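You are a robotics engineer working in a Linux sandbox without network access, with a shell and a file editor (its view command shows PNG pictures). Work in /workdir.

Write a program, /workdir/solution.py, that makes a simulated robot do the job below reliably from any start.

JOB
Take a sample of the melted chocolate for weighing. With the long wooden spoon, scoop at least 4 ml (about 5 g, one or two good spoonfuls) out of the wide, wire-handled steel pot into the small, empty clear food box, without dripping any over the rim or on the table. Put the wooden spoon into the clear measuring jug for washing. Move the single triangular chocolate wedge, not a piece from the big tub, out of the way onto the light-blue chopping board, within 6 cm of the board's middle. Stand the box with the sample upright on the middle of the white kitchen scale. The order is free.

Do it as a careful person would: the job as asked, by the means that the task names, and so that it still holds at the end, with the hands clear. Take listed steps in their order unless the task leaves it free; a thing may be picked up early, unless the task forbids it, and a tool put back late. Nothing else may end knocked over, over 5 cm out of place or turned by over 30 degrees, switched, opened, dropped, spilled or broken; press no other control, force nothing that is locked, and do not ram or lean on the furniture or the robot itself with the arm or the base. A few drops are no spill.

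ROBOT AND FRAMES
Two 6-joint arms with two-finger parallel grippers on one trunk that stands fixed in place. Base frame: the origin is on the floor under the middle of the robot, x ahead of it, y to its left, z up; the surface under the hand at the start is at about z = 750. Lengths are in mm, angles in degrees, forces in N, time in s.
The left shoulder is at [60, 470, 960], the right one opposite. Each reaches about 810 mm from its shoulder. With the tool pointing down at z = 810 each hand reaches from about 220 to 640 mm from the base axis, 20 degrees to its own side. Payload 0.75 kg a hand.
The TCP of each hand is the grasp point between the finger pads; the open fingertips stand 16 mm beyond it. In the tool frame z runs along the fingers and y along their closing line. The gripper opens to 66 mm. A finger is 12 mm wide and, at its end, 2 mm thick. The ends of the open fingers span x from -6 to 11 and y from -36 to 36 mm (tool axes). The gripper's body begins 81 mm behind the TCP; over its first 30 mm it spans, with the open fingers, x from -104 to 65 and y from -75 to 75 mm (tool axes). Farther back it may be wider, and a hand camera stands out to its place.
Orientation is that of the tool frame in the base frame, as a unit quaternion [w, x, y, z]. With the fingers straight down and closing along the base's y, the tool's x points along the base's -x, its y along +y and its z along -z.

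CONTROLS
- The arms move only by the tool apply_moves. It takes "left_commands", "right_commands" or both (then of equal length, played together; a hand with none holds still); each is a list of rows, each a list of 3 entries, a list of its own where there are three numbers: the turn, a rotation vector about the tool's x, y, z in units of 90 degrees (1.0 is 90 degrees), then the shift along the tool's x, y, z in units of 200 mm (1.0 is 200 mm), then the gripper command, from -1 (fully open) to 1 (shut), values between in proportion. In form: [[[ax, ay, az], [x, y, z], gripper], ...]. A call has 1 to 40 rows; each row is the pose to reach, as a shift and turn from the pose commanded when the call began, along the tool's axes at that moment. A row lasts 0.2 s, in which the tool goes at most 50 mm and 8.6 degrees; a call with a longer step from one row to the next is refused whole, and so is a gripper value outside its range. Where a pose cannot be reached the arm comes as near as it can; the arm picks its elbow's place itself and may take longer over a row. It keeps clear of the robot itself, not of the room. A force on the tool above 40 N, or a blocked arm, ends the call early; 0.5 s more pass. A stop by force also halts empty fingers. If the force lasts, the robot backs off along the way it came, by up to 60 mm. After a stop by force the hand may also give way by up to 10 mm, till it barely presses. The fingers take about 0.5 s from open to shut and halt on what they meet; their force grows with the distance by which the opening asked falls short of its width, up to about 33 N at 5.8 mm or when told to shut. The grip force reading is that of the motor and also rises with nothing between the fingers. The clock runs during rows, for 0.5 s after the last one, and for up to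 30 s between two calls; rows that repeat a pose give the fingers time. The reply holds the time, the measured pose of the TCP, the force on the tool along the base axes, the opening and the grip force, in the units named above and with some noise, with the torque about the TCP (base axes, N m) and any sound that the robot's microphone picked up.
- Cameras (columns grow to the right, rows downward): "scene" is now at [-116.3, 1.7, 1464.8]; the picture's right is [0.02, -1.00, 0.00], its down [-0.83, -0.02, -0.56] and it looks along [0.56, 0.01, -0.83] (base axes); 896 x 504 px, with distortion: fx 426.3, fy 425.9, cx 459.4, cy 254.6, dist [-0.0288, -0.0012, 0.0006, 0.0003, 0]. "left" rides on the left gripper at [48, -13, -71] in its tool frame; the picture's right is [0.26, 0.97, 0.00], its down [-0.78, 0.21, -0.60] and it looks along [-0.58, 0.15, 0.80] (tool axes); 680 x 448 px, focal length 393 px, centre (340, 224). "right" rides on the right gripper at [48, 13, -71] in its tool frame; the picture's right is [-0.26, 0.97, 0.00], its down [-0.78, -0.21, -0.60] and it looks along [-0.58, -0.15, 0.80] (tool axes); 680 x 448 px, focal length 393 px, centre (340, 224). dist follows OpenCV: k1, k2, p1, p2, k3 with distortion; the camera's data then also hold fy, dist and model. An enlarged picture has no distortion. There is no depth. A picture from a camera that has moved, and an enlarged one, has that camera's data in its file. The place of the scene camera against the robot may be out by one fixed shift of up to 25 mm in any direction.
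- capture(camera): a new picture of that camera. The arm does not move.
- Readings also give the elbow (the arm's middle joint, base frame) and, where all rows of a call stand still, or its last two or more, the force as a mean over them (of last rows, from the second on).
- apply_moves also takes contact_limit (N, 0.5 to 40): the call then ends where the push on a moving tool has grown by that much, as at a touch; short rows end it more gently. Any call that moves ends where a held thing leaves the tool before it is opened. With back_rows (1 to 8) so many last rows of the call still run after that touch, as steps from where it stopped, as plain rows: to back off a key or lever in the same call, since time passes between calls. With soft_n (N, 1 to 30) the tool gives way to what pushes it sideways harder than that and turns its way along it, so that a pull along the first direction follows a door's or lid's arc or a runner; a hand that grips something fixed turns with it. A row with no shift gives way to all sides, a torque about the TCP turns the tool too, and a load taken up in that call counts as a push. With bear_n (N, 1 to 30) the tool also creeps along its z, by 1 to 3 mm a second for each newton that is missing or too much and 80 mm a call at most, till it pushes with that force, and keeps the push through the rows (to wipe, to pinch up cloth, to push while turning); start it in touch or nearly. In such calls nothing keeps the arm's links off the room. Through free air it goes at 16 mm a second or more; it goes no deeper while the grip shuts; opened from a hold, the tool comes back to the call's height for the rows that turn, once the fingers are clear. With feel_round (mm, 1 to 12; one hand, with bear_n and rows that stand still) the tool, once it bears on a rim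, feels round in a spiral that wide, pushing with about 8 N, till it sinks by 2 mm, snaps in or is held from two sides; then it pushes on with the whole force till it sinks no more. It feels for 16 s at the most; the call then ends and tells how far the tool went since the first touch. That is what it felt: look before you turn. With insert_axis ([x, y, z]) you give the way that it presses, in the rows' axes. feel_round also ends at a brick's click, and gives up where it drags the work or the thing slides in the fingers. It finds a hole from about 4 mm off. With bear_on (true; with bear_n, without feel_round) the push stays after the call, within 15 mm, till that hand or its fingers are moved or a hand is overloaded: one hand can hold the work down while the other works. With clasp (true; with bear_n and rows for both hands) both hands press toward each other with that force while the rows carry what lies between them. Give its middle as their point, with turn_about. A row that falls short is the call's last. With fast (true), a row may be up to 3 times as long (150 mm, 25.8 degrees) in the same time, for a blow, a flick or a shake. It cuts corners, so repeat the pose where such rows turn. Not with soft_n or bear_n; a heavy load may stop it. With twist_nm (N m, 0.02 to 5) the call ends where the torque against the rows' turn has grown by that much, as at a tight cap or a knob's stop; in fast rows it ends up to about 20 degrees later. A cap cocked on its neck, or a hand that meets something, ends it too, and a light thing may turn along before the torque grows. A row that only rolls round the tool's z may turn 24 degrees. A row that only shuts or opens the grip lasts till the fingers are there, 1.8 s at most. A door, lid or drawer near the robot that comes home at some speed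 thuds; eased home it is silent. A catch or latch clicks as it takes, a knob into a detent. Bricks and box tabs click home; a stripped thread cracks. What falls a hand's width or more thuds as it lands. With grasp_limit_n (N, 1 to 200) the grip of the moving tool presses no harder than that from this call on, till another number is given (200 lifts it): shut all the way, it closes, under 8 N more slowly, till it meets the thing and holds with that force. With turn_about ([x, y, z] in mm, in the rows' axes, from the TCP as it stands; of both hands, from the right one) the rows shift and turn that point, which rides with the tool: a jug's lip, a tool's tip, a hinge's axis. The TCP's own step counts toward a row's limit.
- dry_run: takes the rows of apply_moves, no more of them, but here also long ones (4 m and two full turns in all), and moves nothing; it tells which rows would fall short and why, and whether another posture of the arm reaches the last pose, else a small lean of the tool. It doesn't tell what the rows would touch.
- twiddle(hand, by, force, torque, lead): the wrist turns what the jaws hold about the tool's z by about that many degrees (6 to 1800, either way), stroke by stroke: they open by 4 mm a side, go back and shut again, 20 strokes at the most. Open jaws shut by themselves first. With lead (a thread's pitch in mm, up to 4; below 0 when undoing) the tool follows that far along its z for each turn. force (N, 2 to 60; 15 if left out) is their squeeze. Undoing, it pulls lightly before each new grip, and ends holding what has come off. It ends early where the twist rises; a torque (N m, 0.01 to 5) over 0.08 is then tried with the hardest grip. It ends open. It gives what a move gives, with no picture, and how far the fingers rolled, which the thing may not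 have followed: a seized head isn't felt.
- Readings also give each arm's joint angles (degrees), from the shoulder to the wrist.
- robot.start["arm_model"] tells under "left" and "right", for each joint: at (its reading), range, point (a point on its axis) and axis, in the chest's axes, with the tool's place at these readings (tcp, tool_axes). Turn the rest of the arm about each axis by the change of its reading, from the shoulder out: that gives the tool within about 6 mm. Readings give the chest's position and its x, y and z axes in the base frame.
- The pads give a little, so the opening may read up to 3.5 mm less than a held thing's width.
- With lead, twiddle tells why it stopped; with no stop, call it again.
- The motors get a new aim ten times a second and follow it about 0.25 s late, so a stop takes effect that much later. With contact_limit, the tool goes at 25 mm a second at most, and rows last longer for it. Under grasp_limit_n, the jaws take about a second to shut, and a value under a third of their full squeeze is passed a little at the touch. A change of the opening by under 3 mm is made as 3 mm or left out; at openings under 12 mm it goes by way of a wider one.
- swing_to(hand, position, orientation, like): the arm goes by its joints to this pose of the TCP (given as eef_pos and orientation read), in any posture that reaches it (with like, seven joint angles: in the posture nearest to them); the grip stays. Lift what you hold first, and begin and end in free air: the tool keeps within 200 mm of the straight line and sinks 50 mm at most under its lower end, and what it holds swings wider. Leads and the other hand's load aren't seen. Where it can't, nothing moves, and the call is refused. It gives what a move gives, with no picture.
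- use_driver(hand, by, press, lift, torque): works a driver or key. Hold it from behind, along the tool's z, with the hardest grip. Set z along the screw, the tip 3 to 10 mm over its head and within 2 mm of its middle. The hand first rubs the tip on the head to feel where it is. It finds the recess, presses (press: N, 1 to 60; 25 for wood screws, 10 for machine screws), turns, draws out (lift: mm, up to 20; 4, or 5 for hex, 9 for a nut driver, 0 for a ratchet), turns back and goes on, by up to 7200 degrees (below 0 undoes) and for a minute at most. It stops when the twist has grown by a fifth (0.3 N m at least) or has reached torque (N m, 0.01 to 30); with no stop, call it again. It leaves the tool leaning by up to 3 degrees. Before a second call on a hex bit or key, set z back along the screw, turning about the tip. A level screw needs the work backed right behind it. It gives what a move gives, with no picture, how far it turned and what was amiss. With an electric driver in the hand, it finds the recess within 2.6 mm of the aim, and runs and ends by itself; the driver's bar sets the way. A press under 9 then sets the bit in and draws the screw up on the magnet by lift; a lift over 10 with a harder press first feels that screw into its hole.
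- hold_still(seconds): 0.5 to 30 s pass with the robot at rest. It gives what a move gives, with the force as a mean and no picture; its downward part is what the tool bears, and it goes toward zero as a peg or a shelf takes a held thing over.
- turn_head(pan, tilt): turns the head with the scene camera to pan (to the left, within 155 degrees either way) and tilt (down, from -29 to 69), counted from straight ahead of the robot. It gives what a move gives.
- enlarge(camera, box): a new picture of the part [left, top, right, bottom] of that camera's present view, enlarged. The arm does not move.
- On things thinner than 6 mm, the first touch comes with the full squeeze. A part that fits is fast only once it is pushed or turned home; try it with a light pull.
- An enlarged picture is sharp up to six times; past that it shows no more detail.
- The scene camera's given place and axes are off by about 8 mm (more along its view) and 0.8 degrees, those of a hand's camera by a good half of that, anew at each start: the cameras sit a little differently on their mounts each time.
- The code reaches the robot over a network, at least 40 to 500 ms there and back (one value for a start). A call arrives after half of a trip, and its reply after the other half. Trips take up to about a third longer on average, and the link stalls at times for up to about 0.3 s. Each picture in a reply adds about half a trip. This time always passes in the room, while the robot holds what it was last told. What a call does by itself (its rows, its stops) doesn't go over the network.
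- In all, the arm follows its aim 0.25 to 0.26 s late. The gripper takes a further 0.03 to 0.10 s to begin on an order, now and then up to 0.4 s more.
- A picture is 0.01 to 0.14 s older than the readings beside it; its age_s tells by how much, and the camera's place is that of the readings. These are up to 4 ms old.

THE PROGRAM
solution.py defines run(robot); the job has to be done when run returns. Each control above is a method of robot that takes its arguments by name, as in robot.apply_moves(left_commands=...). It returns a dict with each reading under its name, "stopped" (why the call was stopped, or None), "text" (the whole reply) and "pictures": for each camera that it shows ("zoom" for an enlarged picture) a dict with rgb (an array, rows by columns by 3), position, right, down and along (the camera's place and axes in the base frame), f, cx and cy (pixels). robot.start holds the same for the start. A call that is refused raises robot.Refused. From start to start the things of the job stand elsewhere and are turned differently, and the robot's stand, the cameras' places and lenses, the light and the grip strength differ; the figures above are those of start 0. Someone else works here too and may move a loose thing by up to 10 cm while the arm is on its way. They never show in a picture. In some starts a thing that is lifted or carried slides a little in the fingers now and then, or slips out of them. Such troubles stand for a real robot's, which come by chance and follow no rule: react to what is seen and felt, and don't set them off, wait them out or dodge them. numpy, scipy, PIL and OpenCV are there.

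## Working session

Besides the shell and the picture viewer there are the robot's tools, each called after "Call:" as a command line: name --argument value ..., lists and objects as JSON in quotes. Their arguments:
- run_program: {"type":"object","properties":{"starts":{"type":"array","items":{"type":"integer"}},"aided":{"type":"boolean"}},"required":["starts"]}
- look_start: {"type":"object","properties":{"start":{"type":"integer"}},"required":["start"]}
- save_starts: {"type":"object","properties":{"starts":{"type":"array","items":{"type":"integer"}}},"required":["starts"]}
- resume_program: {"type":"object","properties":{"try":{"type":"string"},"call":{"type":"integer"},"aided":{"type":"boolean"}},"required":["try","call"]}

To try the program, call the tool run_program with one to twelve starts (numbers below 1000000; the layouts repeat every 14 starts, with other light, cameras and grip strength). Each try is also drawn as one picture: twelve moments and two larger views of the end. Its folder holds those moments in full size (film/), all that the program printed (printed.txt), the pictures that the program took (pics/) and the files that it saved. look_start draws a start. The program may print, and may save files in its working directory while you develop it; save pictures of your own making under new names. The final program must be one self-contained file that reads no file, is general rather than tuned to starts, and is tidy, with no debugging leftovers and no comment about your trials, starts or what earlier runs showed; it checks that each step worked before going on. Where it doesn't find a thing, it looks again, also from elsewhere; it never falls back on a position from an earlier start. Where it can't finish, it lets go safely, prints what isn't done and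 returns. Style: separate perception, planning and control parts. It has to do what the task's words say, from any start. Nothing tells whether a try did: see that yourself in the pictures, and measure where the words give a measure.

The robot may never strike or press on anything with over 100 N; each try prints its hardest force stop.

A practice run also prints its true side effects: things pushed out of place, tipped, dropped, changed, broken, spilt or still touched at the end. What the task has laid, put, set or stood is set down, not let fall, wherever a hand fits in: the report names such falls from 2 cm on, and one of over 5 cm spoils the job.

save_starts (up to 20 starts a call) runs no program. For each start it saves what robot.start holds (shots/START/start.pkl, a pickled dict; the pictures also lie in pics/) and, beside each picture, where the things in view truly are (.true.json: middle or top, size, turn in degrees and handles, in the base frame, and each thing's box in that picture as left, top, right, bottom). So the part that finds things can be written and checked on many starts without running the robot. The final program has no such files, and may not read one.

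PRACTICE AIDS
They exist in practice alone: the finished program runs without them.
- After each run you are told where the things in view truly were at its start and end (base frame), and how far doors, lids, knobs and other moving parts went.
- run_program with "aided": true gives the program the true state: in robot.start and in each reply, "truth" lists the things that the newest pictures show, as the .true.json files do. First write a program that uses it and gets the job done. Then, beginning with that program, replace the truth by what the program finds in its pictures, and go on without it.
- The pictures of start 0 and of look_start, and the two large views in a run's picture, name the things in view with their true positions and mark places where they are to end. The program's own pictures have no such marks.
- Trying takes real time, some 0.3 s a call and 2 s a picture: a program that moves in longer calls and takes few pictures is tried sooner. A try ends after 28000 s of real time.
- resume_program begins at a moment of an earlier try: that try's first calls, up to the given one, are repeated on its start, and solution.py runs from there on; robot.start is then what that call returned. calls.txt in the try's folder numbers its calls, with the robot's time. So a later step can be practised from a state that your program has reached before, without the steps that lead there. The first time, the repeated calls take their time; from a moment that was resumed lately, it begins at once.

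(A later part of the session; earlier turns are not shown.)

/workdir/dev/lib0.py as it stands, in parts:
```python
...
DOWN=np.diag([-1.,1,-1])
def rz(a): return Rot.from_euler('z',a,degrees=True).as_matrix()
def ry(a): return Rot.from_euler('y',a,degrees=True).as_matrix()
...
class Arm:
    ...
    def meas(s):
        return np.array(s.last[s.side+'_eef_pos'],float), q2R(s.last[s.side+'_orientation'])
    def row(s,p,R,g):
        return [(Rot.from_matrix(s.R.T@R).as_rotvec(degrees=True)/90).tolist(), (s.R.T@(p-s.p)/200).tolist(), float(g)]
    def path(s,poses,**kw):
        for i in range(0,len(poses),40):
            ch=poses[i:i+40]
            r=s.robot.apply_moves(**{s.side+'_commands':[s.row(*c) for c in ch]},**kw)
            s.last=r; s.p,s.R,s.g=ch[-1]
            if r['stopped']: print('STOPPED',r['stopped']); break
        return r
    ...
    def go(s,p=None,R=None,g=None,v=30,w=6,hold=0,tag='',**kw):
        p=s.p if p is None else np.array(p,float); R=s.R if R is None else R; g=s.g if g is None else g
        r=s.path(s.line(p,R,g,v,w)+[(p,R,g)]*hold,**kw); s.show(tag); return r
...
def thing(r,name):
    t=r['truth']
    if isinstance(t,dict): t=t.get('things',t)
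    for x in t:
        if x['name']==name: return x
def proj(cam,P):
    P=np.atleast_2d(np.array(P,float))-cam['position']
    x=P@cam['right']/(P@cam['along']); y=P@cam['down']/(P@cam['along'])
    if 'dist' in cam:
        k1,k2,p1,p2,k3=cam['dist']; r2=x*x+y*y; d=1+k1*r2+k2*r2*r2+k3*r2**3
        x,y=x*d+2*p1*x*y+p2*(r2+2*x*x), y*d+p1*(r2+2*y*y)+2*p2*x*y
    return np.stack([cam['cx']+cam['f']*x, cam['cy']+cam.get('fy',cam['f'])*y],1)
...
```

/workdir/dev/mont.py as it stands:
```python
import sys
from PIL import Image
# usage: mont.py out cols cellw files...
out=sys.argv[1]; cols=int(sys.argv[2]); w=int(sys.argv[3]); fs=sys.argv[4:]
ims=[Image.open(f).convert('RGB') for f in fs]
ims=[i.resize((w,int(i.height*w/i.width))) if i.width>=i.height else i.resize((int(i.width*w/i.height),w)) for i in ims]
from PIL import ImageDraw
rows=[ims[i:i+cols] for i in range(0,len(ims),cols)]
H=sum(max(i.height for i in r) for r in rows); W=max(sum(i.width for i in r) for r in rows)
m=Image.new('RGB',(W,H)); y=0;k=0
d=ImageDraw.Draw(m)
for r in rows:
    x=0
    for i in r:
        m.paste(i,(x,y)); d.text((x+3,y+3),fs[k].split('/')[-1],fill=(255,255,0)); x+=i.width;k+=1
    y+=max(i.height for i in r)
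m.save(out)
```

View /workdir/pics/a.png

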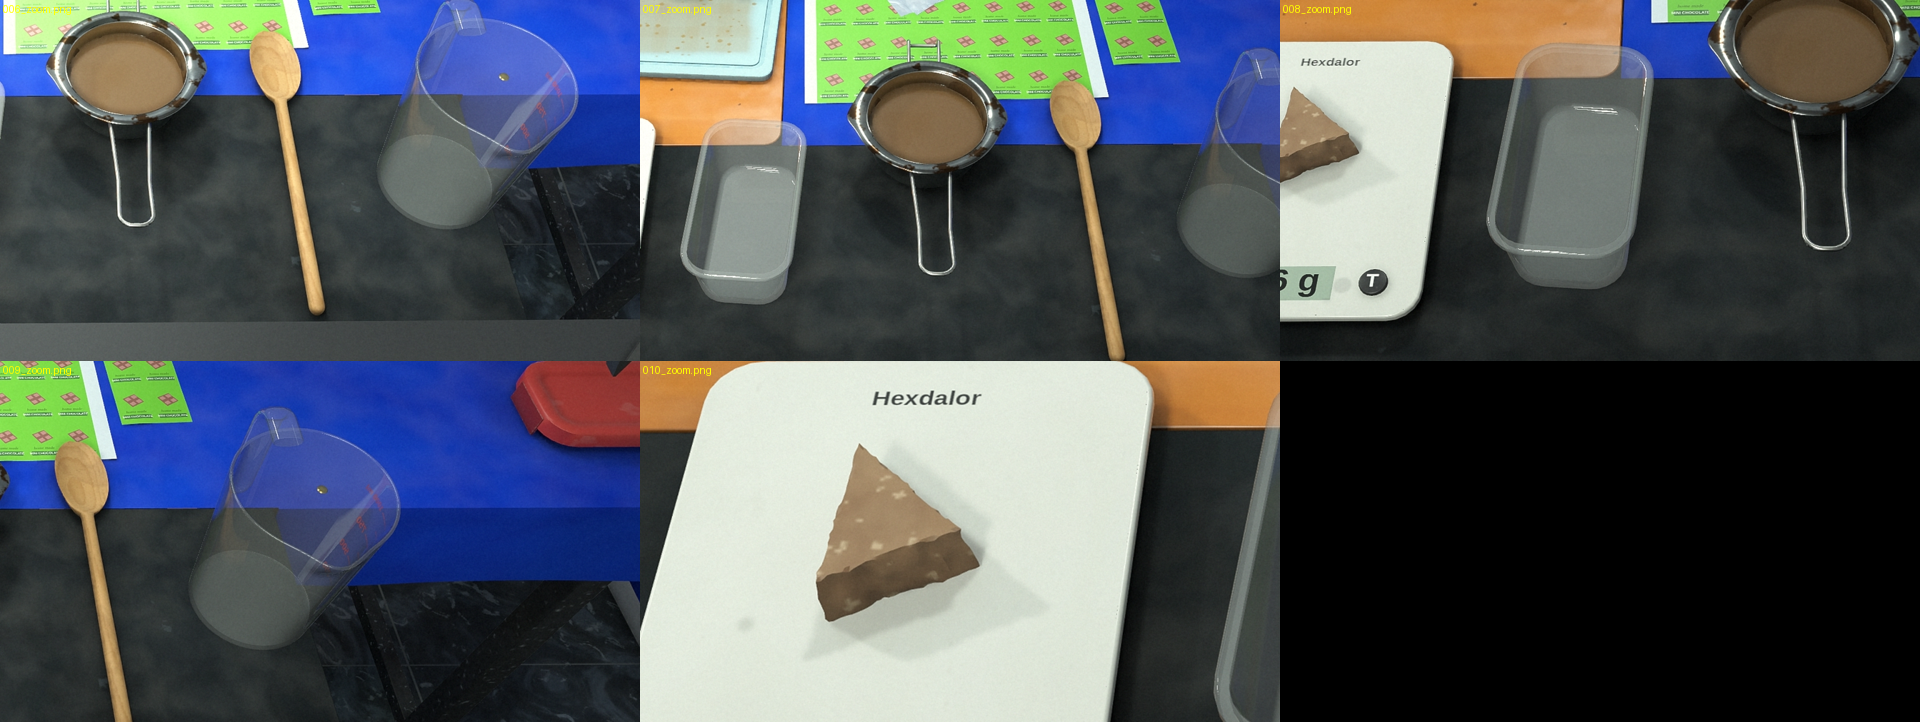

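View /workdir/pics/b.png

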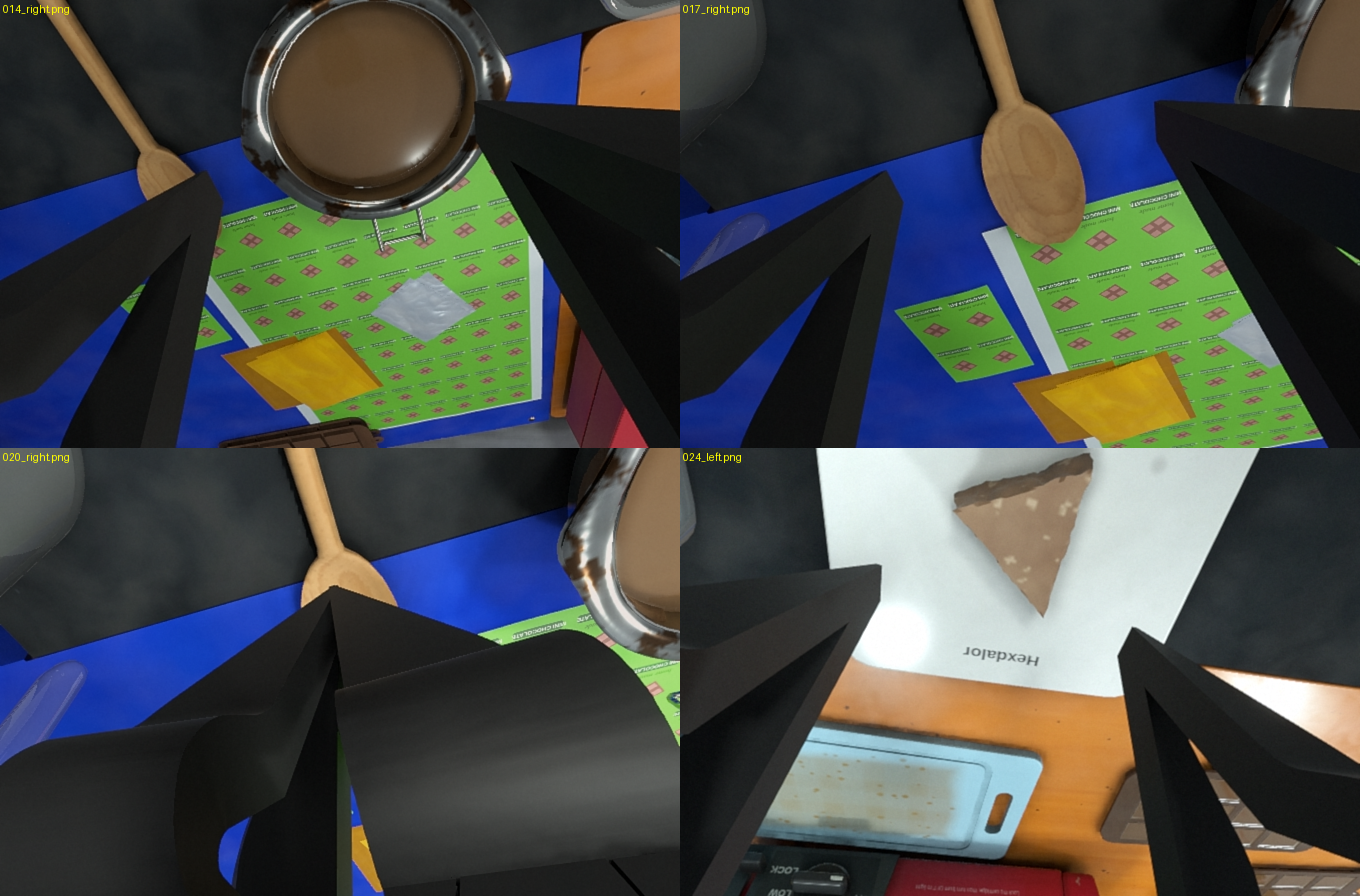

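```bash
cd /workdir; cat > dev/viz.py <<'EOF'
import sys; sys.path.insert(0,'/workdir/dev')
from lib0 import *
import cv2
def load(fn):
    fn=fn.replace('.png','')
    c=json.load(open(fn+'.json'))
    for k in('position','right','down','along','dist'):
        if k in c: c[k]=np.array(c[k],float)
    c['rgb']=cv2.imread(fn+'.png')[:,:,::-1].copy()
    return c
def rect(c,z,x0,x1,y0,y1,s=1.0):
    xs=np.arange(x1,x0,-s); ys=np.arange(y1,y0,-s)
    X,Y=np.meshgrid(xs,ys,indexing='ij')
    u=proj(c,np.stack([X.ravel(),Y.ravel(),np.full(X.size,z)],1)).astype(np.float32).reshape(X.shape+(2,))
    return cv2.remap(c['rgb'],u[...,0],u[...,1],cv2.INTER_LINEAR)
def back(c,u,z):
    u=np.atleast_2d(np.array(u,float))
    if 'dist' in c:
        K=np.array([[c['f'],0,c['cx']],[0,c.get('fy',c['f']),c['cy']],[0,0,1]])
        n=cv2.undistortPoints(u[:,None],K,np.array(c['dist']))[:,0]
    else: n=(u-[c['cx'],c['cy']])/c['f']
    d=n[:,:1]*c['right']+n[:,1:]*c['down']+c['along']
    return c['position']+d*((z-c['position'][2])/d[:,2])[:,None]
def save(fn,im): cv2.imwrite(fn,np.ascontiguousarray(im[:,:,::-1]))
EOF
python3 - <<'EOF'
import sys; sys.path.insert(0,'/workdir/dev')
from viz import *
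d='runs/004_start0/pics/'
ims=[]
for f in ['005_scene','014_right','017_right','024_left','000_right','000_left']:
    c=load(d+f); im=rect(c,750,250,920,-420,400,1.3).copy()
    for P in ([[550.0, -281.0], [554.0, -349.0], [654.0, -343.0], [650.0, -276.0]],[[501.0, 28.0], [507.0, -269.0], [905.0, -260.0], [899.0, 36.0]],[[250,165],[470,165],[470,335],[250,335]],[[220,-230],[520,-230]]):
        P=np.array(P); u=np.stack([(400-P[:,1])/1.3,(920-P[:,0])/1.3],1).astype(np.int32)
        cv2.polylines(im,[u],True,(255,0,255),1)
    ims.append(im)
save('pics/a.png',np.vstack([np.hstack(ims[:3]),np.hstack(ims[3:])]))
EOF
```

```text
(no output)
```

View /workdir/pics/a.png

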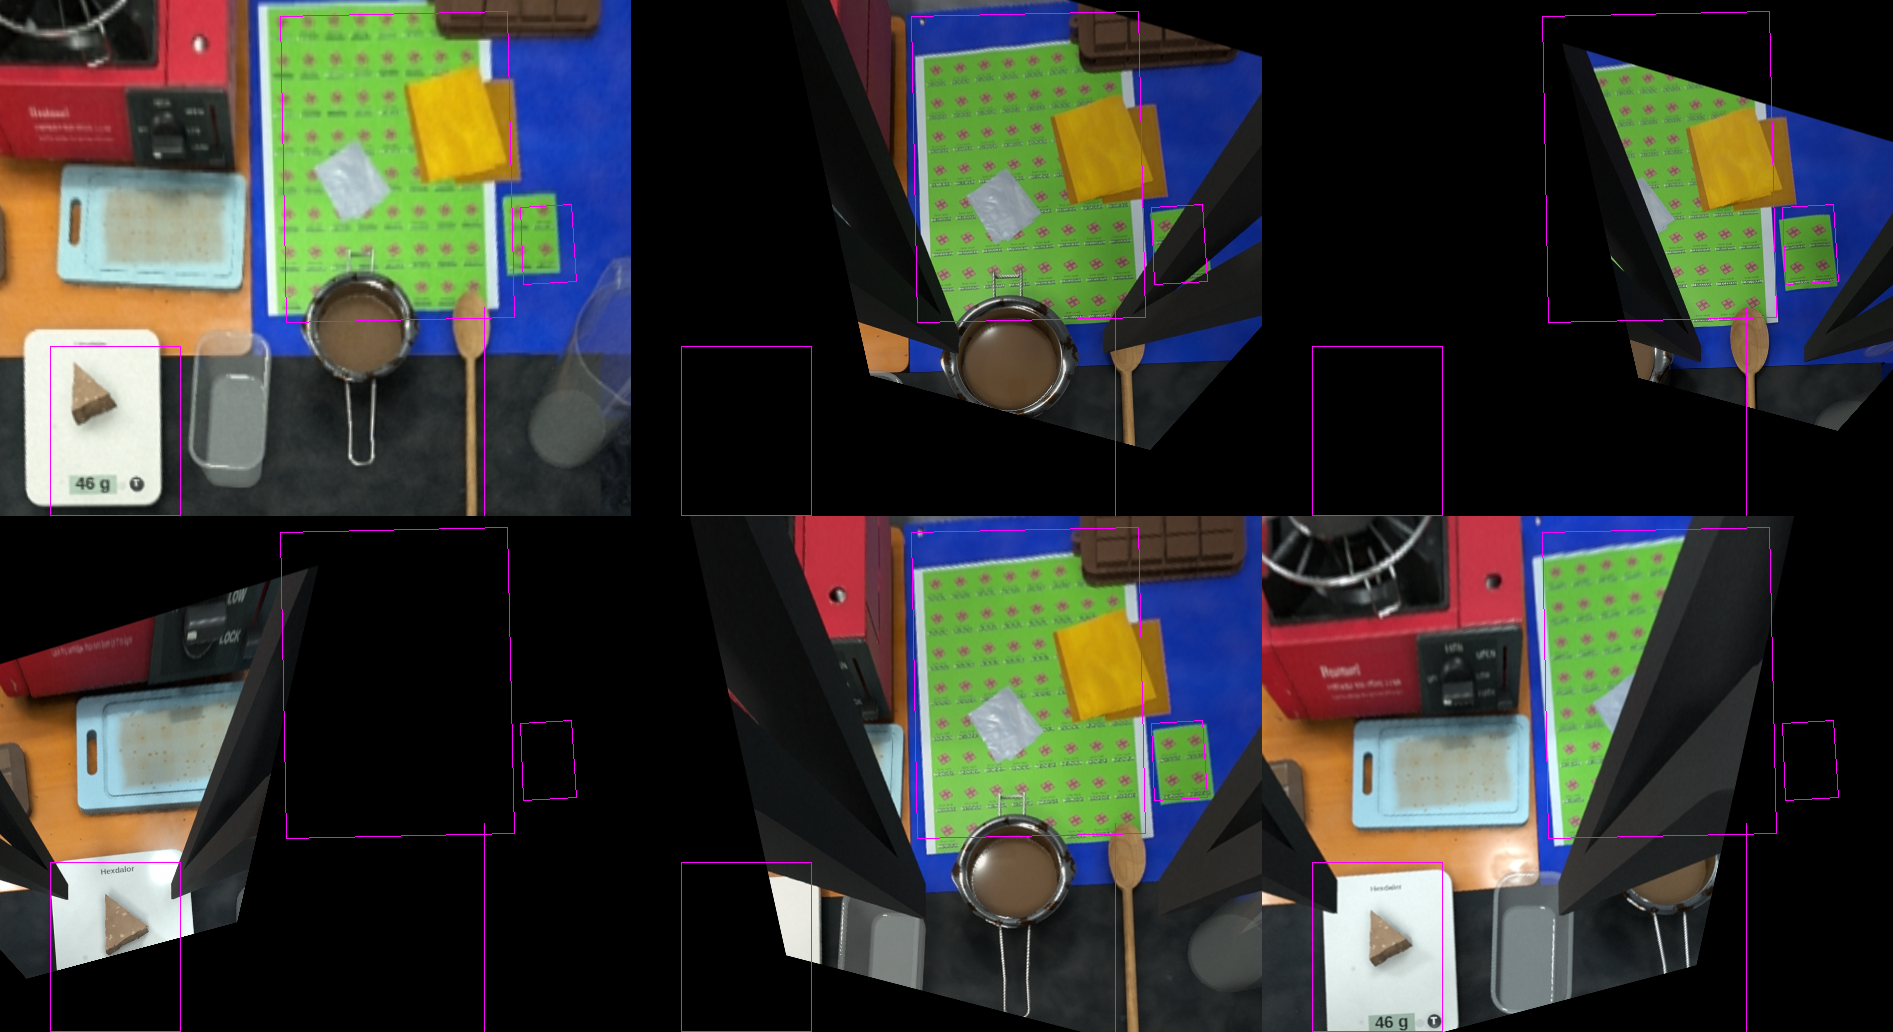

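```bash
cd /workdir; cat >> dev/lib0.py <<'EOF'
class Kin:
    def __init__(s,robot,side):
        m=robot.start['arm_model'][side]; idx=[0,1,3,4,5,6]
        s.at=np.array(m['at'])[idx]; s.rng=np.array(m['range'])[idx]
        c=np.array(robot.start['chest position'])
        s.pt=np.array(m['point'])[idx]+c; s.ax=np.array(m['axis'])[idx]; s.ax/=np.linalg.norm(s.ax,axis=1)[:,None]
        s.p0=np.array(m['tcp'])+c; s.R0=Rot.from_matrix(np.array(m['tool_axes']).T).as_matrix()
    def fk(s,q,jac=False):
        R=np.eye(3); t=np.zeros(3); A=[];P=[]
        for a,p,d in zip(s.ax,s.pt,np.radians(q-s.at)):
            A.append(R@a); P.append(R@p+t)
            Q=Rot.from_rotvec(a*d).as_matrix(); t=t+R@(p-Q@p); R=R@Q
        p=R@s.p0+t
        if jac: return p,R@s.R0,np.vstack([np.cross(A,p-np.array(P)).T,np.array(A).T*200])*np.pi/180
        return p,R@s.R0
    def ik(s,p,R,q):
        q=np.array(q,float)
        for _ in range(60):
            a,B,J=s.fk(q,True); e=np.r_[p-a,Rot.from_matrix(R@B.T).as_rotvec()*200]
            if np.abs(e).max()<0.01: break
            d=np.linalg.solve(J.T@J+1e-3*np.eye(6),J.T@e); q+=d*min(1,20/np.abs(d).max())
        return q
def joints(r,side): return np.array(r[side+'_joint angles'])[[0,1,3,4,5,6]]
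def settle(a,p,R,n=3,tol=1.5,gain=0.8,tag='settle',**kw):
    for i in range(n):
        m,M=a.meas(); e=np.array(p)-m; rv=Rot.from_matrix(R@M.T).as_rotvec()
        if np.linalg.norm(e)<tol: break
        a.go(a.p+gain*e,Rot.from_rotvec(rv*gain).as_matrix()@a.R,tag=tag,**kw)
def zoomat(robot,cam,P,half):
    u=proj(cam,P)[0]
    return robot.enlarge(camera='scene',box=[int(u[0]-half*16/9),int(u[1]-half),int(u[0]+half*16/9),int(u[1]+half)])
def lookat(pos,target,side,up):
    # tool pose so that the hand camera at pos looks at target
    sg=1 if side=='right' else -1
    C=np.array([[-0.26*sg,0.97,0],[-0.78,-0.21*sg,-0.6],[-0.58,-0.15*sg,0.8]]).T
    C=Rot.from_matrix(C).as_matrix()
    a=np.array(target,float)-pos; a/=np.linalg.norm(a); d=np.array(up,float); d=d-a*(a@d); d/=np.linalg.norm(d)
    W=np.stack([np.cross(d,a),d,a],1); R=W@C.T
    return np.array(pos)-R@np.array([48,13*sg,-71]),R
EOF
cat dev/lib0.py > solution.py; cat >> solution.py <<'EOF'
def sp(r,tag=''):
    t=thing(r,'wooden spoon'); print('   spoon',tag,t); return t
def run(robot):
    L=Arm(robot,'left'); A=Arm(robot,'right')
    L.go([300,480,1080],DOWN)
    robot.turn_head(pan=0,tilt=55)
    t=sp(robot.start); c=np.array(t['centre']); ax=rz(t['yaw'])@[1,0,0]
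    g=c-ax*60; R=rz(t['yaw'])@ry(-25)@DOWN
    print('tool z',R[:,2])
    A.go([g[0],g[1],950],R,g=0.0)
    A.go([g[0],g[1],800],R,v=20)
    settle(A,[g[0],g[1],800],R)
    robot.capture(camera='right')
    off=A.p-A.meas()[0]
    for k in range(12):
        A.go(A.p-[0,0,4],tag='down')
        if A.meas()[0][2]-A.p[2]>16: break
    robot.capture(camera='right')
    A.go(A.p+[0,0,8],tag='up')
    r=A.go(g=1,hold=4,tag='shut')
    r=robot.capture(camera='right')
    r=robot.capture(camera='scene'); sp(r)
    zoomat(robot,r['pictures']['scene'],g,40)
    A.go(A.p+[0,0,130],v=15,tag='lift')
    r=robot.capture(camera='scene'); sp(r)
    zoomat(robot,r['pictures']['scene'],A.p+ax*60,100)
    r=robot.capture(camera='right')
    print('CMD',repr(A.p.tolist()),repr(A.R.tolist()))
EOF
```

```text
(no output)
```

Call:
run_program --starts '[0]' --aided true

```text
start 0: the program ran to its end; ended at 31 s after 29 calls; force stops 1, the hardest at 43 N; side effects: wooden spoon is still touched; picture: runs/005_start0/film.png
truly, at the start (base frame, mm): wooden spoon middle [370.0, -230.0, 758.0], turned 0.0 degrees; melting pot middle [399.0, -84.0, 784.0], turned -91.0 degrees; food box middle [350.0, 72.0, 780.0], turned 175.0 degrees; measuring jug middle [366.0, -355.0, 822.0], turned 0.0 degrees; chocolate wedge middle [381.0, 243.0, 779.0], turned -90.0 degrees; chopping board top [607.0, 163.0, 758.0], turned -93.0 degrees; kitchen scale pan top [378.0, 250.0, 768.0], turned -90.0 degrees; kitchen scale tare button middle [274.0, 195.0, 769.0], slid to -0.0 (shut 0.0, open 2.0); kitchen scale middle [360.0, 250.0, 759.0], turned -90.0 degrees
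truly, at the end (base frame, mm): wooden spoon middle [373.0, -229.0, 885.0], turned -1.0 degrees; melting pot middle [399.0, -84.0, 784.0], turned -91.0 degrees; food box middle [350.0, 72.0, 780.0], turned 175.0 degrees; measuring jug middle [366.0, -355.0, 822.0], turned 0.0 degrees; chocolate wedge middle [381.0, 243.0, 779.0], turned -90.0 degrees; chopping board top [607.0, 163.0, 758.0], turned -93.0 degrees; kitchen scale pan top [378.0, 250.0, 768.0], turned -90.0 degrees; label strip middle [602.0, -312.0, 751.0], its own corners [[550.0, -281.0, 750.0], [554.0, -349.0, 750.0], [654.0, -343.0, 750.0], [650.0, -276.0, 750.0]], 100% lying open; kitchen scale middle [360.0, 250.0, 759.0], turned -90.0 degrees; foil wrapper middle [668.0, -77.0, 751.0], its own corners [[619.0, -69.0, 751.0], [647.0, -122.0, 751.0], [717.0, -85.0, 750.0], [689.0, -32.0, 751.0]], 100% lying open; foil wrapper middle [671.0, -83.0, 751.0], its own corners [[621.0, -87.0, 751.0], [660.0, -132.0, 751.0], [721.0, -80.0, 751.0], [681.0, -34.0, 751.0]], 100% lying open; kitchen scale tare button middle [274.0, 195.0, 769.0], slid to -0.0 (shut 0.0, open 2.0); foil wrapper middle [674.0, -85.0, 751.0], its own corners [[624.0, -83.0, 751.0], [658.0, -132.0, 751.0], [724.0, -88.0, 751.0], [690.0, -38.0, 751.0]], 100% lying open; filled mould middle [589.0, 475.0, 753.0], turned 2.0 degrees; label sheet middle [703.0, -116.0, 750.0], its own corners [[501.0, 28.0, 750.0], [507.0, -269.0, 751.0], [905.0, -260.0, 750.0], [899.0, 36.0, 750.0]], 100% lying open
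truly, parts that move: kitchen scale tare button slides from 0 (shut) to 2 (open) mm: -0 at the start, -0 to -0 on the way, -0 at the end
6] w 33.0 0.1 q [55.4, 17.7, 0.0, 133.5, -56.5, 24.6, 106.4]
down right t 16.9 cmd [ 309.3 -232.5  774. ] err [0.6 2.4 4.9] rot [ 0.4 -0.5 -0.1] F [-4.4, -5.3, 6.8] w 33.0 0.1 q [55.4, 18.6, 0.0, 133.5, -57.8, 24.3, 107.9]
down right t 17.9 cmd [ 309.3 -232.5  770. ] err [0.6 2.9 6. ] rot [ 0.5 -0.6 -0. ] F [-4.0, -5.0, 6.9] w 33.0 0.0 q [55.4, 19.3, 0.0, 133.5, -59.2, 23.9, 109.4]
down right t 18.8 cmd [ 309.3 -232.5  766. ] err [0.7 2.9 5.8] rot [ 0.5 -0.3 -0. ] F [-5.7, -6.9, 7.3] w 33.0 0.0 q [55.4, 20.1, 0.0, 133.3, -60.2, 23.6, 110.4]
down right t 19.8 cmd [ 309.3 -232.5  762. ] err [1.5 3.4 7.7] rot [ 0.7 -0.6 -0.3] F [-5.5, -6.1, 12.7] w 33.3 0.9 q [55.5, 20.6, 0.0, 133.2, -61.6, 23.4, 112.3]
down right t 20.8 cmd [ 309.3 -232.5  758. ] err [ 2.   4.5 11.7] rot [ 1.  -0.9 -0.5] F [-13.4, -9.5, 26.4] w 34.2 4.1 q [55.5, 20.6, 0.0, 133.2, -62.7, 23.4, 113.7]
STOPPED stopped in row 1 (right hand): the force on the tool passed its limit at 43 N (the readings are from after the stop); the commanded pose is now the measured one
down right t 22.0 cmd [ 309.3 -232.5  754. ] err [ 2.1  4.3 15.7] rot [ 0.9 -1.3 -0.8] F [-1.0, -2.3, 4.0] w 33.3 1.0 q [55.7, 20.7, 0.0, 133.3, -63.3, 23.7, 114.7]
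down right t 23.0 cmd [ 309.3 -232.5  750. ] err [ 3.4  5.5 20.2] rot [ 1.4 -1.7 -1. ] F [-4.0, -2.7, 8.4] w 33.0 0.4 q [55.7, 20.8, 0.0, 133.3, -64.6, 23.5, 116.2]
up right t 24.3 cmd [ 309.3 -232.5  758. ] err [ 1.9  4.1 11.8] rot [ 0.7 -1.  -0.3] F [3.7, 2.4, -6.0] w 32.7 0.0 q [55.7, 20.7, 0.0, 133.2, -62.5, 23.7, 113.4]
shut right t 26.3 cmd [ 309.3 -232.5  758. ] err [ 1.5  3.9 11.6] rot [ 0.7 -0.8 -0.4] F [3.7, 7.2, 0.2] w 10.8 32.8 q [55.6, 20.6, 0.0, 133.2, -62.2, 23.5, 113.2]
   spoon  {'name': 'wooden spoon', 'centre': [370.0, -224.0, 758.0], 'size': [299.0, 48.0, 16.0], 'yaw': 0.0, 'tilt': 2, 'foot_top_z': [749.0, 767.0], 'handles': [[311.0, -223.0, 757.0]]}
lift right t 30.0 cmd [ 309.3 -232.5  888. ] err [-2.5 -1.5  4.8] rot [ 0.1 -0.2 -0.8] F [2.7, 0.6, -10.9] w 10.8 32.7 q [55.6, -0.9, 0.0, 129.3, -31.5, 42.4, 77.8]
   spoon  {'name': 'wooden spoon', 'centre': [373.0, -229.0, 884.0], 'size': [299.0, 48.0, 16.0], 'yaw': -1.0, 'tilt': 3, 'foot_top_z': [872.0, 897.0], 'handles': [[314.0, -228.0, 881.0]]}
CMD [309.28000000000003, -232.48000000000002, 888.0] [[-0.9109063074694825, -0.004799156557671735, 0.41258534524222706], [-0.010881729669502349, 0.999863974614038, -0.012394362767723991], [-0.41246974067404346, -0.015779745414708914, -0.9108346242117359]]
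```

```bash
cd /workdir; d=runs/005_start0; cut -c1-250 $d/printed.txt | head -16; ls $d/pics | grep png | tr '\n' ' '; tail -3 $d/calls.txt; python3 dev/mont.py pics/a.png 3 640 $(ls $d/pics/*right.png $d/pics/*zoom.png | grep -v 000_)
```

```text
 left t 3.1 cmd [ 300.  480. 1080.] err [-0.7 -0.8 -3.1] rot [-0.8  0.5 -0.1] F [8.4, -0.5, 3.6] w 66.0 0.0 q [-2.8, -22.3, 0.0, 109.1, 0.8, 93.6, -2.9]
   spoon  {'name': 'wooden spoon', 'centre': [370.0, -230.0, 758.0], 'size': [299.0, 48.0, 16.0], 'yaw': 0.0, 'tilt': 0, 'foot_top_z': [750.0, 766.0], 'handles': [[310.0, -230.0, 756.0]]}
tool z [ 0.4  0.  -0.9]
 right t 6.5 cmd [ 310. -230.  950.] err [-2.2  3.  -3.6] rot [-0.6  0.9  0.1] F [7.0, 11.7, -1.3] w 33.0 0.2 q [55.7, -6.0, 0.0, 122.8, -25.6, 52.2, 69.3]
 right t 8.8 cmd [ 310. -230.  800.] err [2.4 3.5 8.1] rot [ 1.  -0.5 -0.1] F [1.6, 2.1, 6.1] w 33.0 0.0 q [55.3, 13.2, 0.0, 133.2, -50.2, 26.6, 99.8]
settle right t 9.8 cmd [ 308.1 -232.8  793.5] err [2.8 3.  8.1] rot [ 1.2 -1.  -0.4] F [1.3, 1.3, 6.0] w 33.0 0.1 q [55.4, 14.2, 0.0, 133.7, -52.4, 26.3, 102.2]
settle right t 10.8 cmd [ 307.4 -233.   792.2] err [0.2 2.4 5.6] rot [ 0.9 -0.6 -0.3] F [-4.0, -8.7, 3.3] w 33.0 0.1 q [55.6, 14.7, 0.0, 133.7, -51.3, 26.3, 101.0]
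settle right t 11.7 cmd [ 309.3 -232.5  794. ] err [-1.5  2.   3.9] rot [ 0.5 -0.2 -0. ] F [-4.9, -6.5, 4.8] w 33.0 0.0 q [55.6, 14.8, 0.0, 133.6, -50.9, 26.4, 100.3]
down right t 13.0 cmd [ 309.3 -232.5  790. ] err [-0.1  2.4  6.2] rot [ 0.6 -0.6  0. ] F [-3.9, -1.7, 6.5] w 33.0 0.1 q [55.5, 15.2, 0.0, 133.6, -52.4, 26.0, 101.8]
down right t 14.0 cmd [ 309.3 -232.5  786. ] err [0.1 2.8 5.6] rot [ 0.6 -0.6  0. ] F [-3.5, -3.6, 6.6] w 33.0 0.0 q [55.5, 16.1, 0.0, 133.6, -53.9, 25.5, 103.4]
down right t 15.0 cmd [ 309.3 -232.5  782. ] err [0.5 2.6 5.5] rot [ 0.6 -0.6  0. ] F [-4.1, -3.0, 6.0] w 33.0 0.1 q [55.4, 17.0, 0.0, 133.5, -55.1, 25.0, 104.9]
down right t 15.9 cmd [ 309.3 -232.5  778. ] err [0.7 2.8 5.6] rot [ 0.6 -0.6 -0.1] F [-4.1, -3.3, 7.6] w 33.0 0.1 q [55.4, 17.7, 0.0, 133.5, -56.5, 24.6, 106.4]
down right t 16.9 cmd [ 309.3 -232.5  774. ] err [0.6 2.4 4.9] rot [ 0.4 -0.5 -0.1] F [-4.4, -5.3, 6.8] w 33.0 0.1 q [55.4, 18.6, 0.0, 133.5, -57.8, 24.3, 107.9]
down right t 17.9 cmd [ 309.3 -232.5  770. ] err [0.6 2.9 6. ] rot [ 0.5 -0.6 -0. ] F [-4.0, -5.0, 6.9] w 33.0 0.0 q [55.4, 19.3, 0.0, 133.5, -59.2, 23.9, 109.4]
down right t 18.8 cmd [ 309.3 -232.5  766. ] err [0.7 2.9 5.8] rot [ 0.5 -0.3 -0. ] F [-5.7, -6.9, 7.3] w 33.0 0.0 q [55.4, 20.1, 0.0, 133.3, -60.2, 23.6, 110.4]
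down right t 19.8 cmd [ 309.3 -232.5  762. ] err [1.5 3.4 7.7] rot [ 0.7 -0.6 -0.3] F [-5.5, -6.1, 12.7] w 33.3 0.9 q [55.5, 20.6, 0.0, 133.2, -61.6, 23.4, 112.3]
000_left.png 000_right.png 000_scene.png 010_right.png 024_right.png 027_right.png 028_scene.png 029_zoom.png 031_scene.png 032_zoom.png 033_right.png 27 30.3 s capture
28 30.7 s enlarge
29 31.1 s capture
```

View /workdir/pics/a.png

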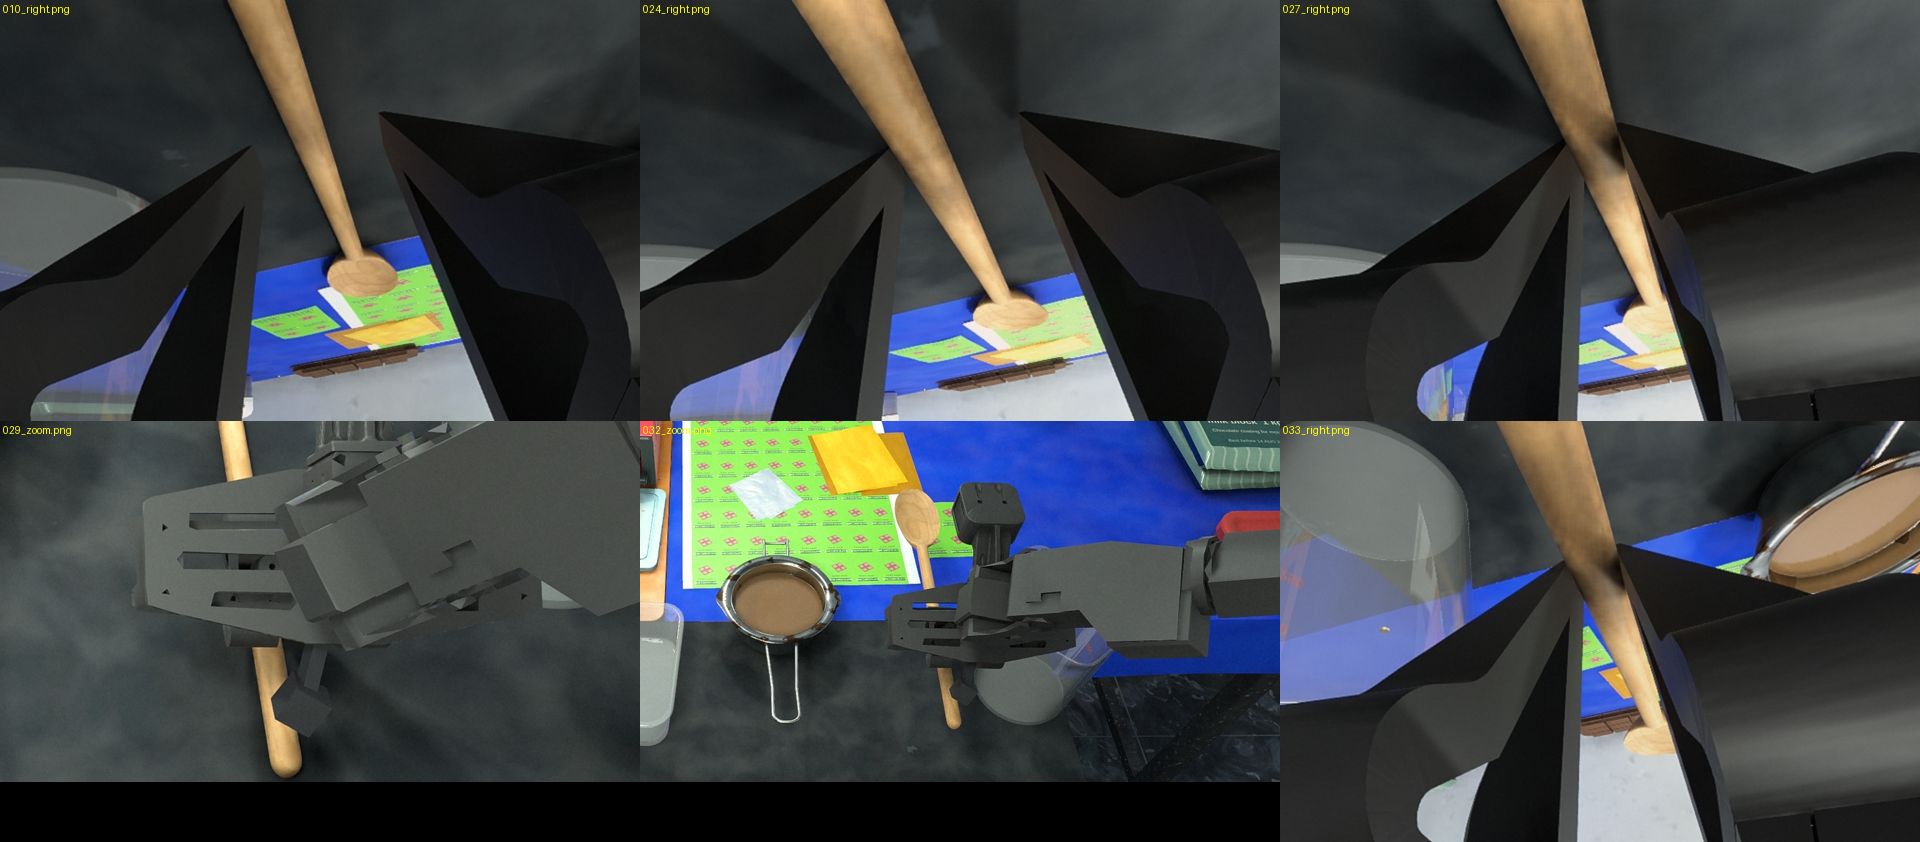

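View /workdir/runs/005_start0/film.png

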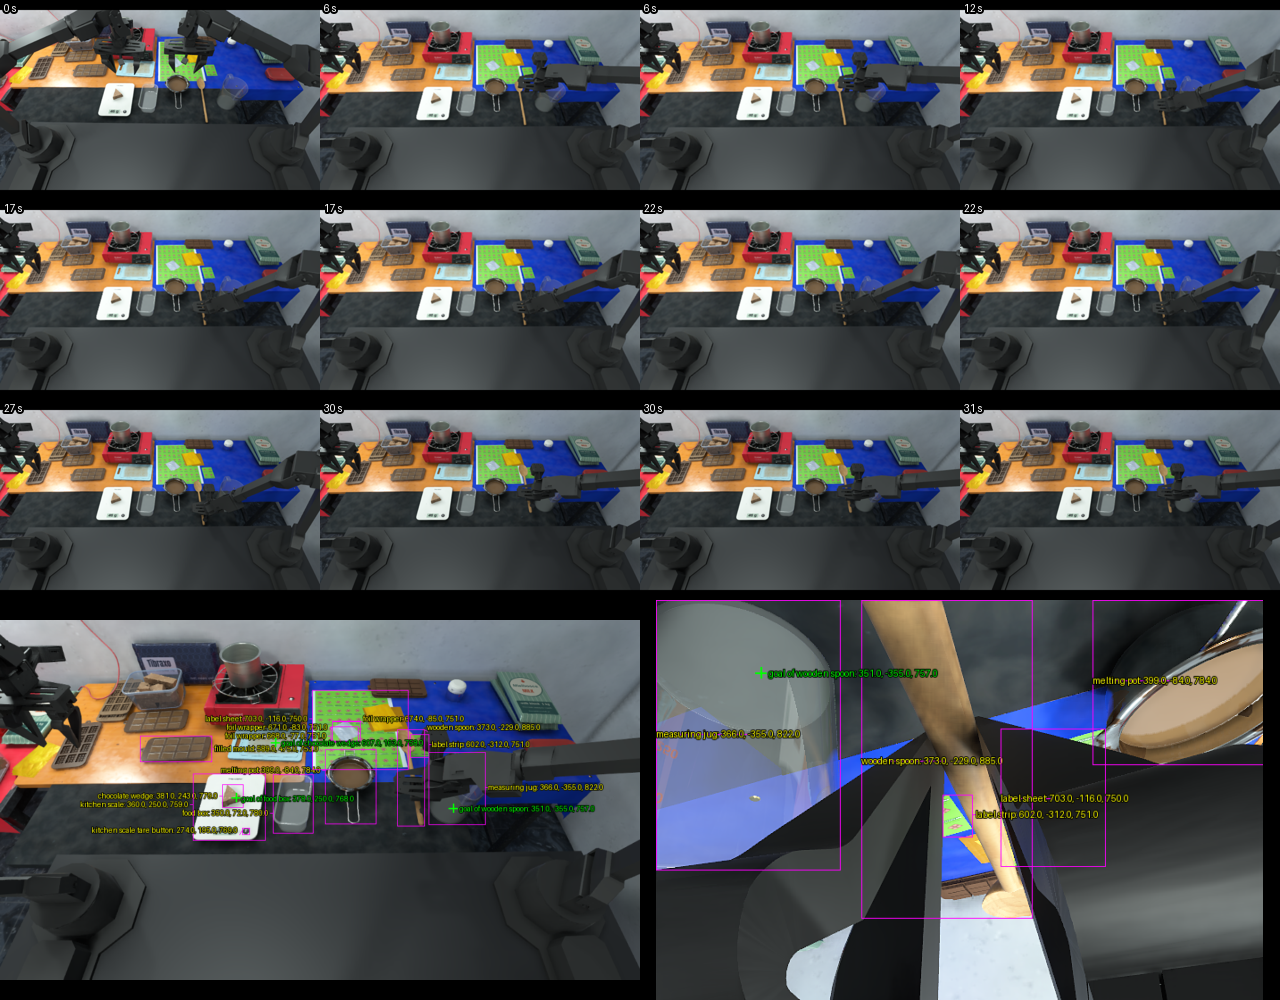

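```bash
cd /workdir; python3 - <<'EOF'
import sys; sys.path.insert(0,'/workdir/dev')
from viz import *
d='runs/004_start0/pics/'
c=load(d+'007_zoom')
im=cv2.resize(c['rgb'][0:420,200:640],None,fx=3,fy=3,interpolation=cv2.INTER_CUBIC)
save('pics/a.png',im)
EOF
cat dev/lib0.py > solution.py; cat >> solution.py <<'EOF'
def run(robot):
    L=Arm(robot,'left'); A=Arm(robot,'right')
    A.go([300,-480,1080],DOWN)
    for pos,tg in (([450,150,900],[450,-85,790]),([440,-20,960],[446,-85,790]),([440,-30,1000],[370,-230,760]),([350,200,930],[350,72,780])):
        p,R=lookat(np.array(pos,float),tg,'left',[0,0,1] if pos[1]>100 else [0,-1,0])
        print(p,R)
        print(robot.dry_run(left_commands=[L.row(p,R,-1)])['text'])
    robot.turn_head(pan=0,tilt=55)
    L.go([300,480,1080],DOWN)
    r=robot.capture(camera='scene'); cam=r['pictures']['scene']
    for P in ([446,-85,800],[470,-230,760],[350,72,780],[350,-355,850],[550,-290,750],[274,195,770],[501,28,750],[900,-260,750],[900,36,750]):
        zoomat(robot,cam,P,42)
    L.go([420,100,1050],rz(-90)@DOWN)
    L.go([446,-30,950],rz(-90)@DOWN)
    robot.capture(camera='left')
    L.go([446,20,900],rz(-90)@ry(-20)@DOWN)
    robot.capture(camera='left')
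    L.go([446,60,880],rz(-90)@ry(-40)@DOWN)
    robot.capture(camera='left')
    L.go([446,60,980],rz(-90)@ry(-40)@DOWN)
EOF
```

```text
(no output)
```

Call:
run_program --starts '[0]'

```text
start 0: the program ran to its end; ended at 24 s after 25 calls; force stops 0; side effects: none; picture: runs/006_start0/film.png
truly, at the start (base frame, mm): wooden spoon middle [370.0, -230.0, 758.0], turned 0.0 degrees; melting pot middle [399.0, -84.0, 784.0], turned -91.0 degrees; food box middle [350.0, 72.0, 780.0], turned 175.0 degrees; measuring jug middle [366.0, -355.0, 822.0], turned 0.0 degrees; chocolate wedge middle [381.0, 243.0, 779.0], turned -90.0 degrees; chopping board top [607.0, 163.0, 758.0], turned -93.0 degrees; kitchen scale pan top [378.0, 250.0, 768.0], turned -90.0 degrees; kitchen scale tare button middle [274.0, 195.0, 769.0], slid to -0.0 (shut 0.0, open 2.0); kitchen scale middle [360.0, 250.0, 759.0], turned -90.0 degrees
truly, at the end (base frame, mm): wooden spoon middle [370.0, -230.0, 758.0], turned 0.0 degrees; melting pot middle [399.0, -84.0, 784.0], turned -91.0 degrees; food box middle [350.0, 72.0, 780.0], turned 175.0 degrees; measuring jug middle [366.0, -355.0, 822.0], turned 0.0 degrees; chocolate wedge middle [381.0, 243.0, 779.0], turned -90.0 degrees; chopping board top [607.0, 163.0, 758.0], turned -93.0 degrees; kitchen scale pan top [378.0, 250.0, 768.0], turned -90.0 degrees; kitchen scale middle [360.0, 250.0, 759.0], turned -90.0 degrees; kitchen scale tare button middle [274.0, 195.0, 769.0], slid to -0.0 (shut 0.0, open 2.0); chopping board middle [608.0, 175.0, 754.0], turned -93.0 degrees; gas knob middle [669.0, 143.0, 798.0], turned to 0.0 degrees (shut 0.0, open 170.0); cartridge lever middle [669.0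, 87.0, 784.0], slid to 34.0 (shut 0.0, open 34.0); steel water pot middle [816.0, 242.0, 912.0], turned -112.0 degrees; wire trivet middle [812.0, 259.0, 853.0], turned -90.0 degrees; foil wrapper middle [668.0, -77.0, 751.0], its own corners [[619.0, -69.0, 751.0], [647.0, -122.0, 751.0], [717.0, -85.0, 750.0], [689.0, -32.0, 751.0]], 100% lying open; cartridge cover middle [817.0, 90.0, 832.0], turned to -0.0 degrees (shut 0.0, open 100.0)
truly, parts that move: kitchen scale tare button slides from 0 (shut) to 2 (open) mm: -0 at the start, -0 to -0 on the way, -0 at the end; gas knob turns from 0 (shut) to 170 (open) degrees: 0 at the start, 0 to 0 on the way, 0 at the end; cartridge lever slides from 0 (shut) to 34 (open) mm: 34 at the start, 34 to 34 on the way, 34 at the end; cartridge cover turns from 0 (shut) to 100 (open) degrees: -0 at the start, -0 to -0 on the way, -0 at the end
 right t 3.5 cmd [ 300. -480. 1080.] err [ 0.8 -0.1 -4. ] rot [0.7 0.5 0.1] F [6.2, 0.3, 1.1] w 66.0 0.1 q [-3.0, -21.9, 0.0, 109.0, 0.7, 93.5, -3.1]
[450.4  72.6 860.9] [[ 0.3  1.   0. ]
 [ 0.9 -0.2 -0.5]
 [-0.5  0.1 -0.9]]
every row is in reach
[443.2 -48.5 878.2] [[ 0.2  1.   0. ]
 [ 0.9 -0.2  0.3]
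 [ 0.3 -0.  -1. ]]
left hand would fall short: row 1 (row 1: the arm is stretched; short by 141.0 mm and 46.0 degrees; no clear posture reaches the last pose from here)
[420.9 -82.1 933.4] [[ 0.2  0.9 -0.3]
 [ 1.  -0.3 -0. ]
 [-0.1 -0.3 -1. ]]
left hand would fall short: row 1 (row 1: the arm is stretched; short by 120.0 mm and 42.0 degrees; no clear posture reaches the last pose from here)
[350.4 145.7 862.4] [[ 0.3  1.   0. ]
 [ 1.  -0.3 -0.1]
 [-0.1  0.  -1. ]]
every row is in reach
 left t 9.1 cmd [ 300.  480. 1080.] err [ 0.4  0.7 -3.2] rot [-0.9  0.6 -0.1] F [5.8, 0.1, -0.4] w 66.0 0.1 q [-3.2, -21.9, 0.0, 108.8, 0.8, 93.8, -3.3]
 left t 16.8 cmd [ 420.  100. 1050.] err [1.1 0.1 2.7] rot [-0.2  0.2  0.6] F [-20.2, 18.6, -11.5] w 66.0 0.0 q [45.6, 37.9, 0.0, 34.2, 0.3, 107.9, -43.7]
 left t 18.0 cmd [446. -30. 950.] err [-19.7 101.3  78.7] rot [0.1 0.4 0.2] F [-8.9, 10.9, -3.1] w 66.0 0.0 q [47.3, 50.2, 0.0, 15.8, 0.2, 114.4, -42.4]
 left t 20.2 cmd [446.  20. 900.] err [-22.  100.   65.4] rot [1.  1.2 0. ] F [16.6, -13.8, 1.7] w 66.0 0.1 q [37.8, 22.8, 0.0, 78.6, 16.7, 68.4, -56.8]
 left t 22.4 cmd [446.  60. 880.] err [-22.   98.8  66.7] rot [ 0.5  1.3 -0.1] F [15.8, -8.9, -1.3] w 66.0 0.0 q [26.6, 16.3, 0.0, 99.4, 44.9, 54.9, -86.8]
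 left t 24.3 cmd [446.  60. 980.] err [-21.1  99.8  62.6] rot [0.2 1.7 0.2] F [-1.1, -1.1, -8.6] w 66.0 0.0 q [26.3, 11.0, 0.0, 88.0, 39.0, 67.6, -73.9]
```

```bash
cd /workdir; d=runs/006_start0; ls $d/pics | grep png | tr '\n' ' '; z=($(ls $d/pics/*zoom.png)); python3 dev/mont.py pics/a.png 2 896 ${z[0]} ${z[1]} ${z[2]} ${z[3]}; python3 dev/mont.py pics/b.png 3 640 $(ls $d/pics/*left.png | grep -v 000_)
```

```text
000_left.png 000_right.png 000_scene.png 009_scene.png 010_zoom.png 011_zoom.png 012_zoom.png 013_zoom.png 014_zoom.png 015_zoom.png 016_zoom.png 017_zoom.png 018_zoom.png 022_left.png 024_left.png 027_left.png 
```

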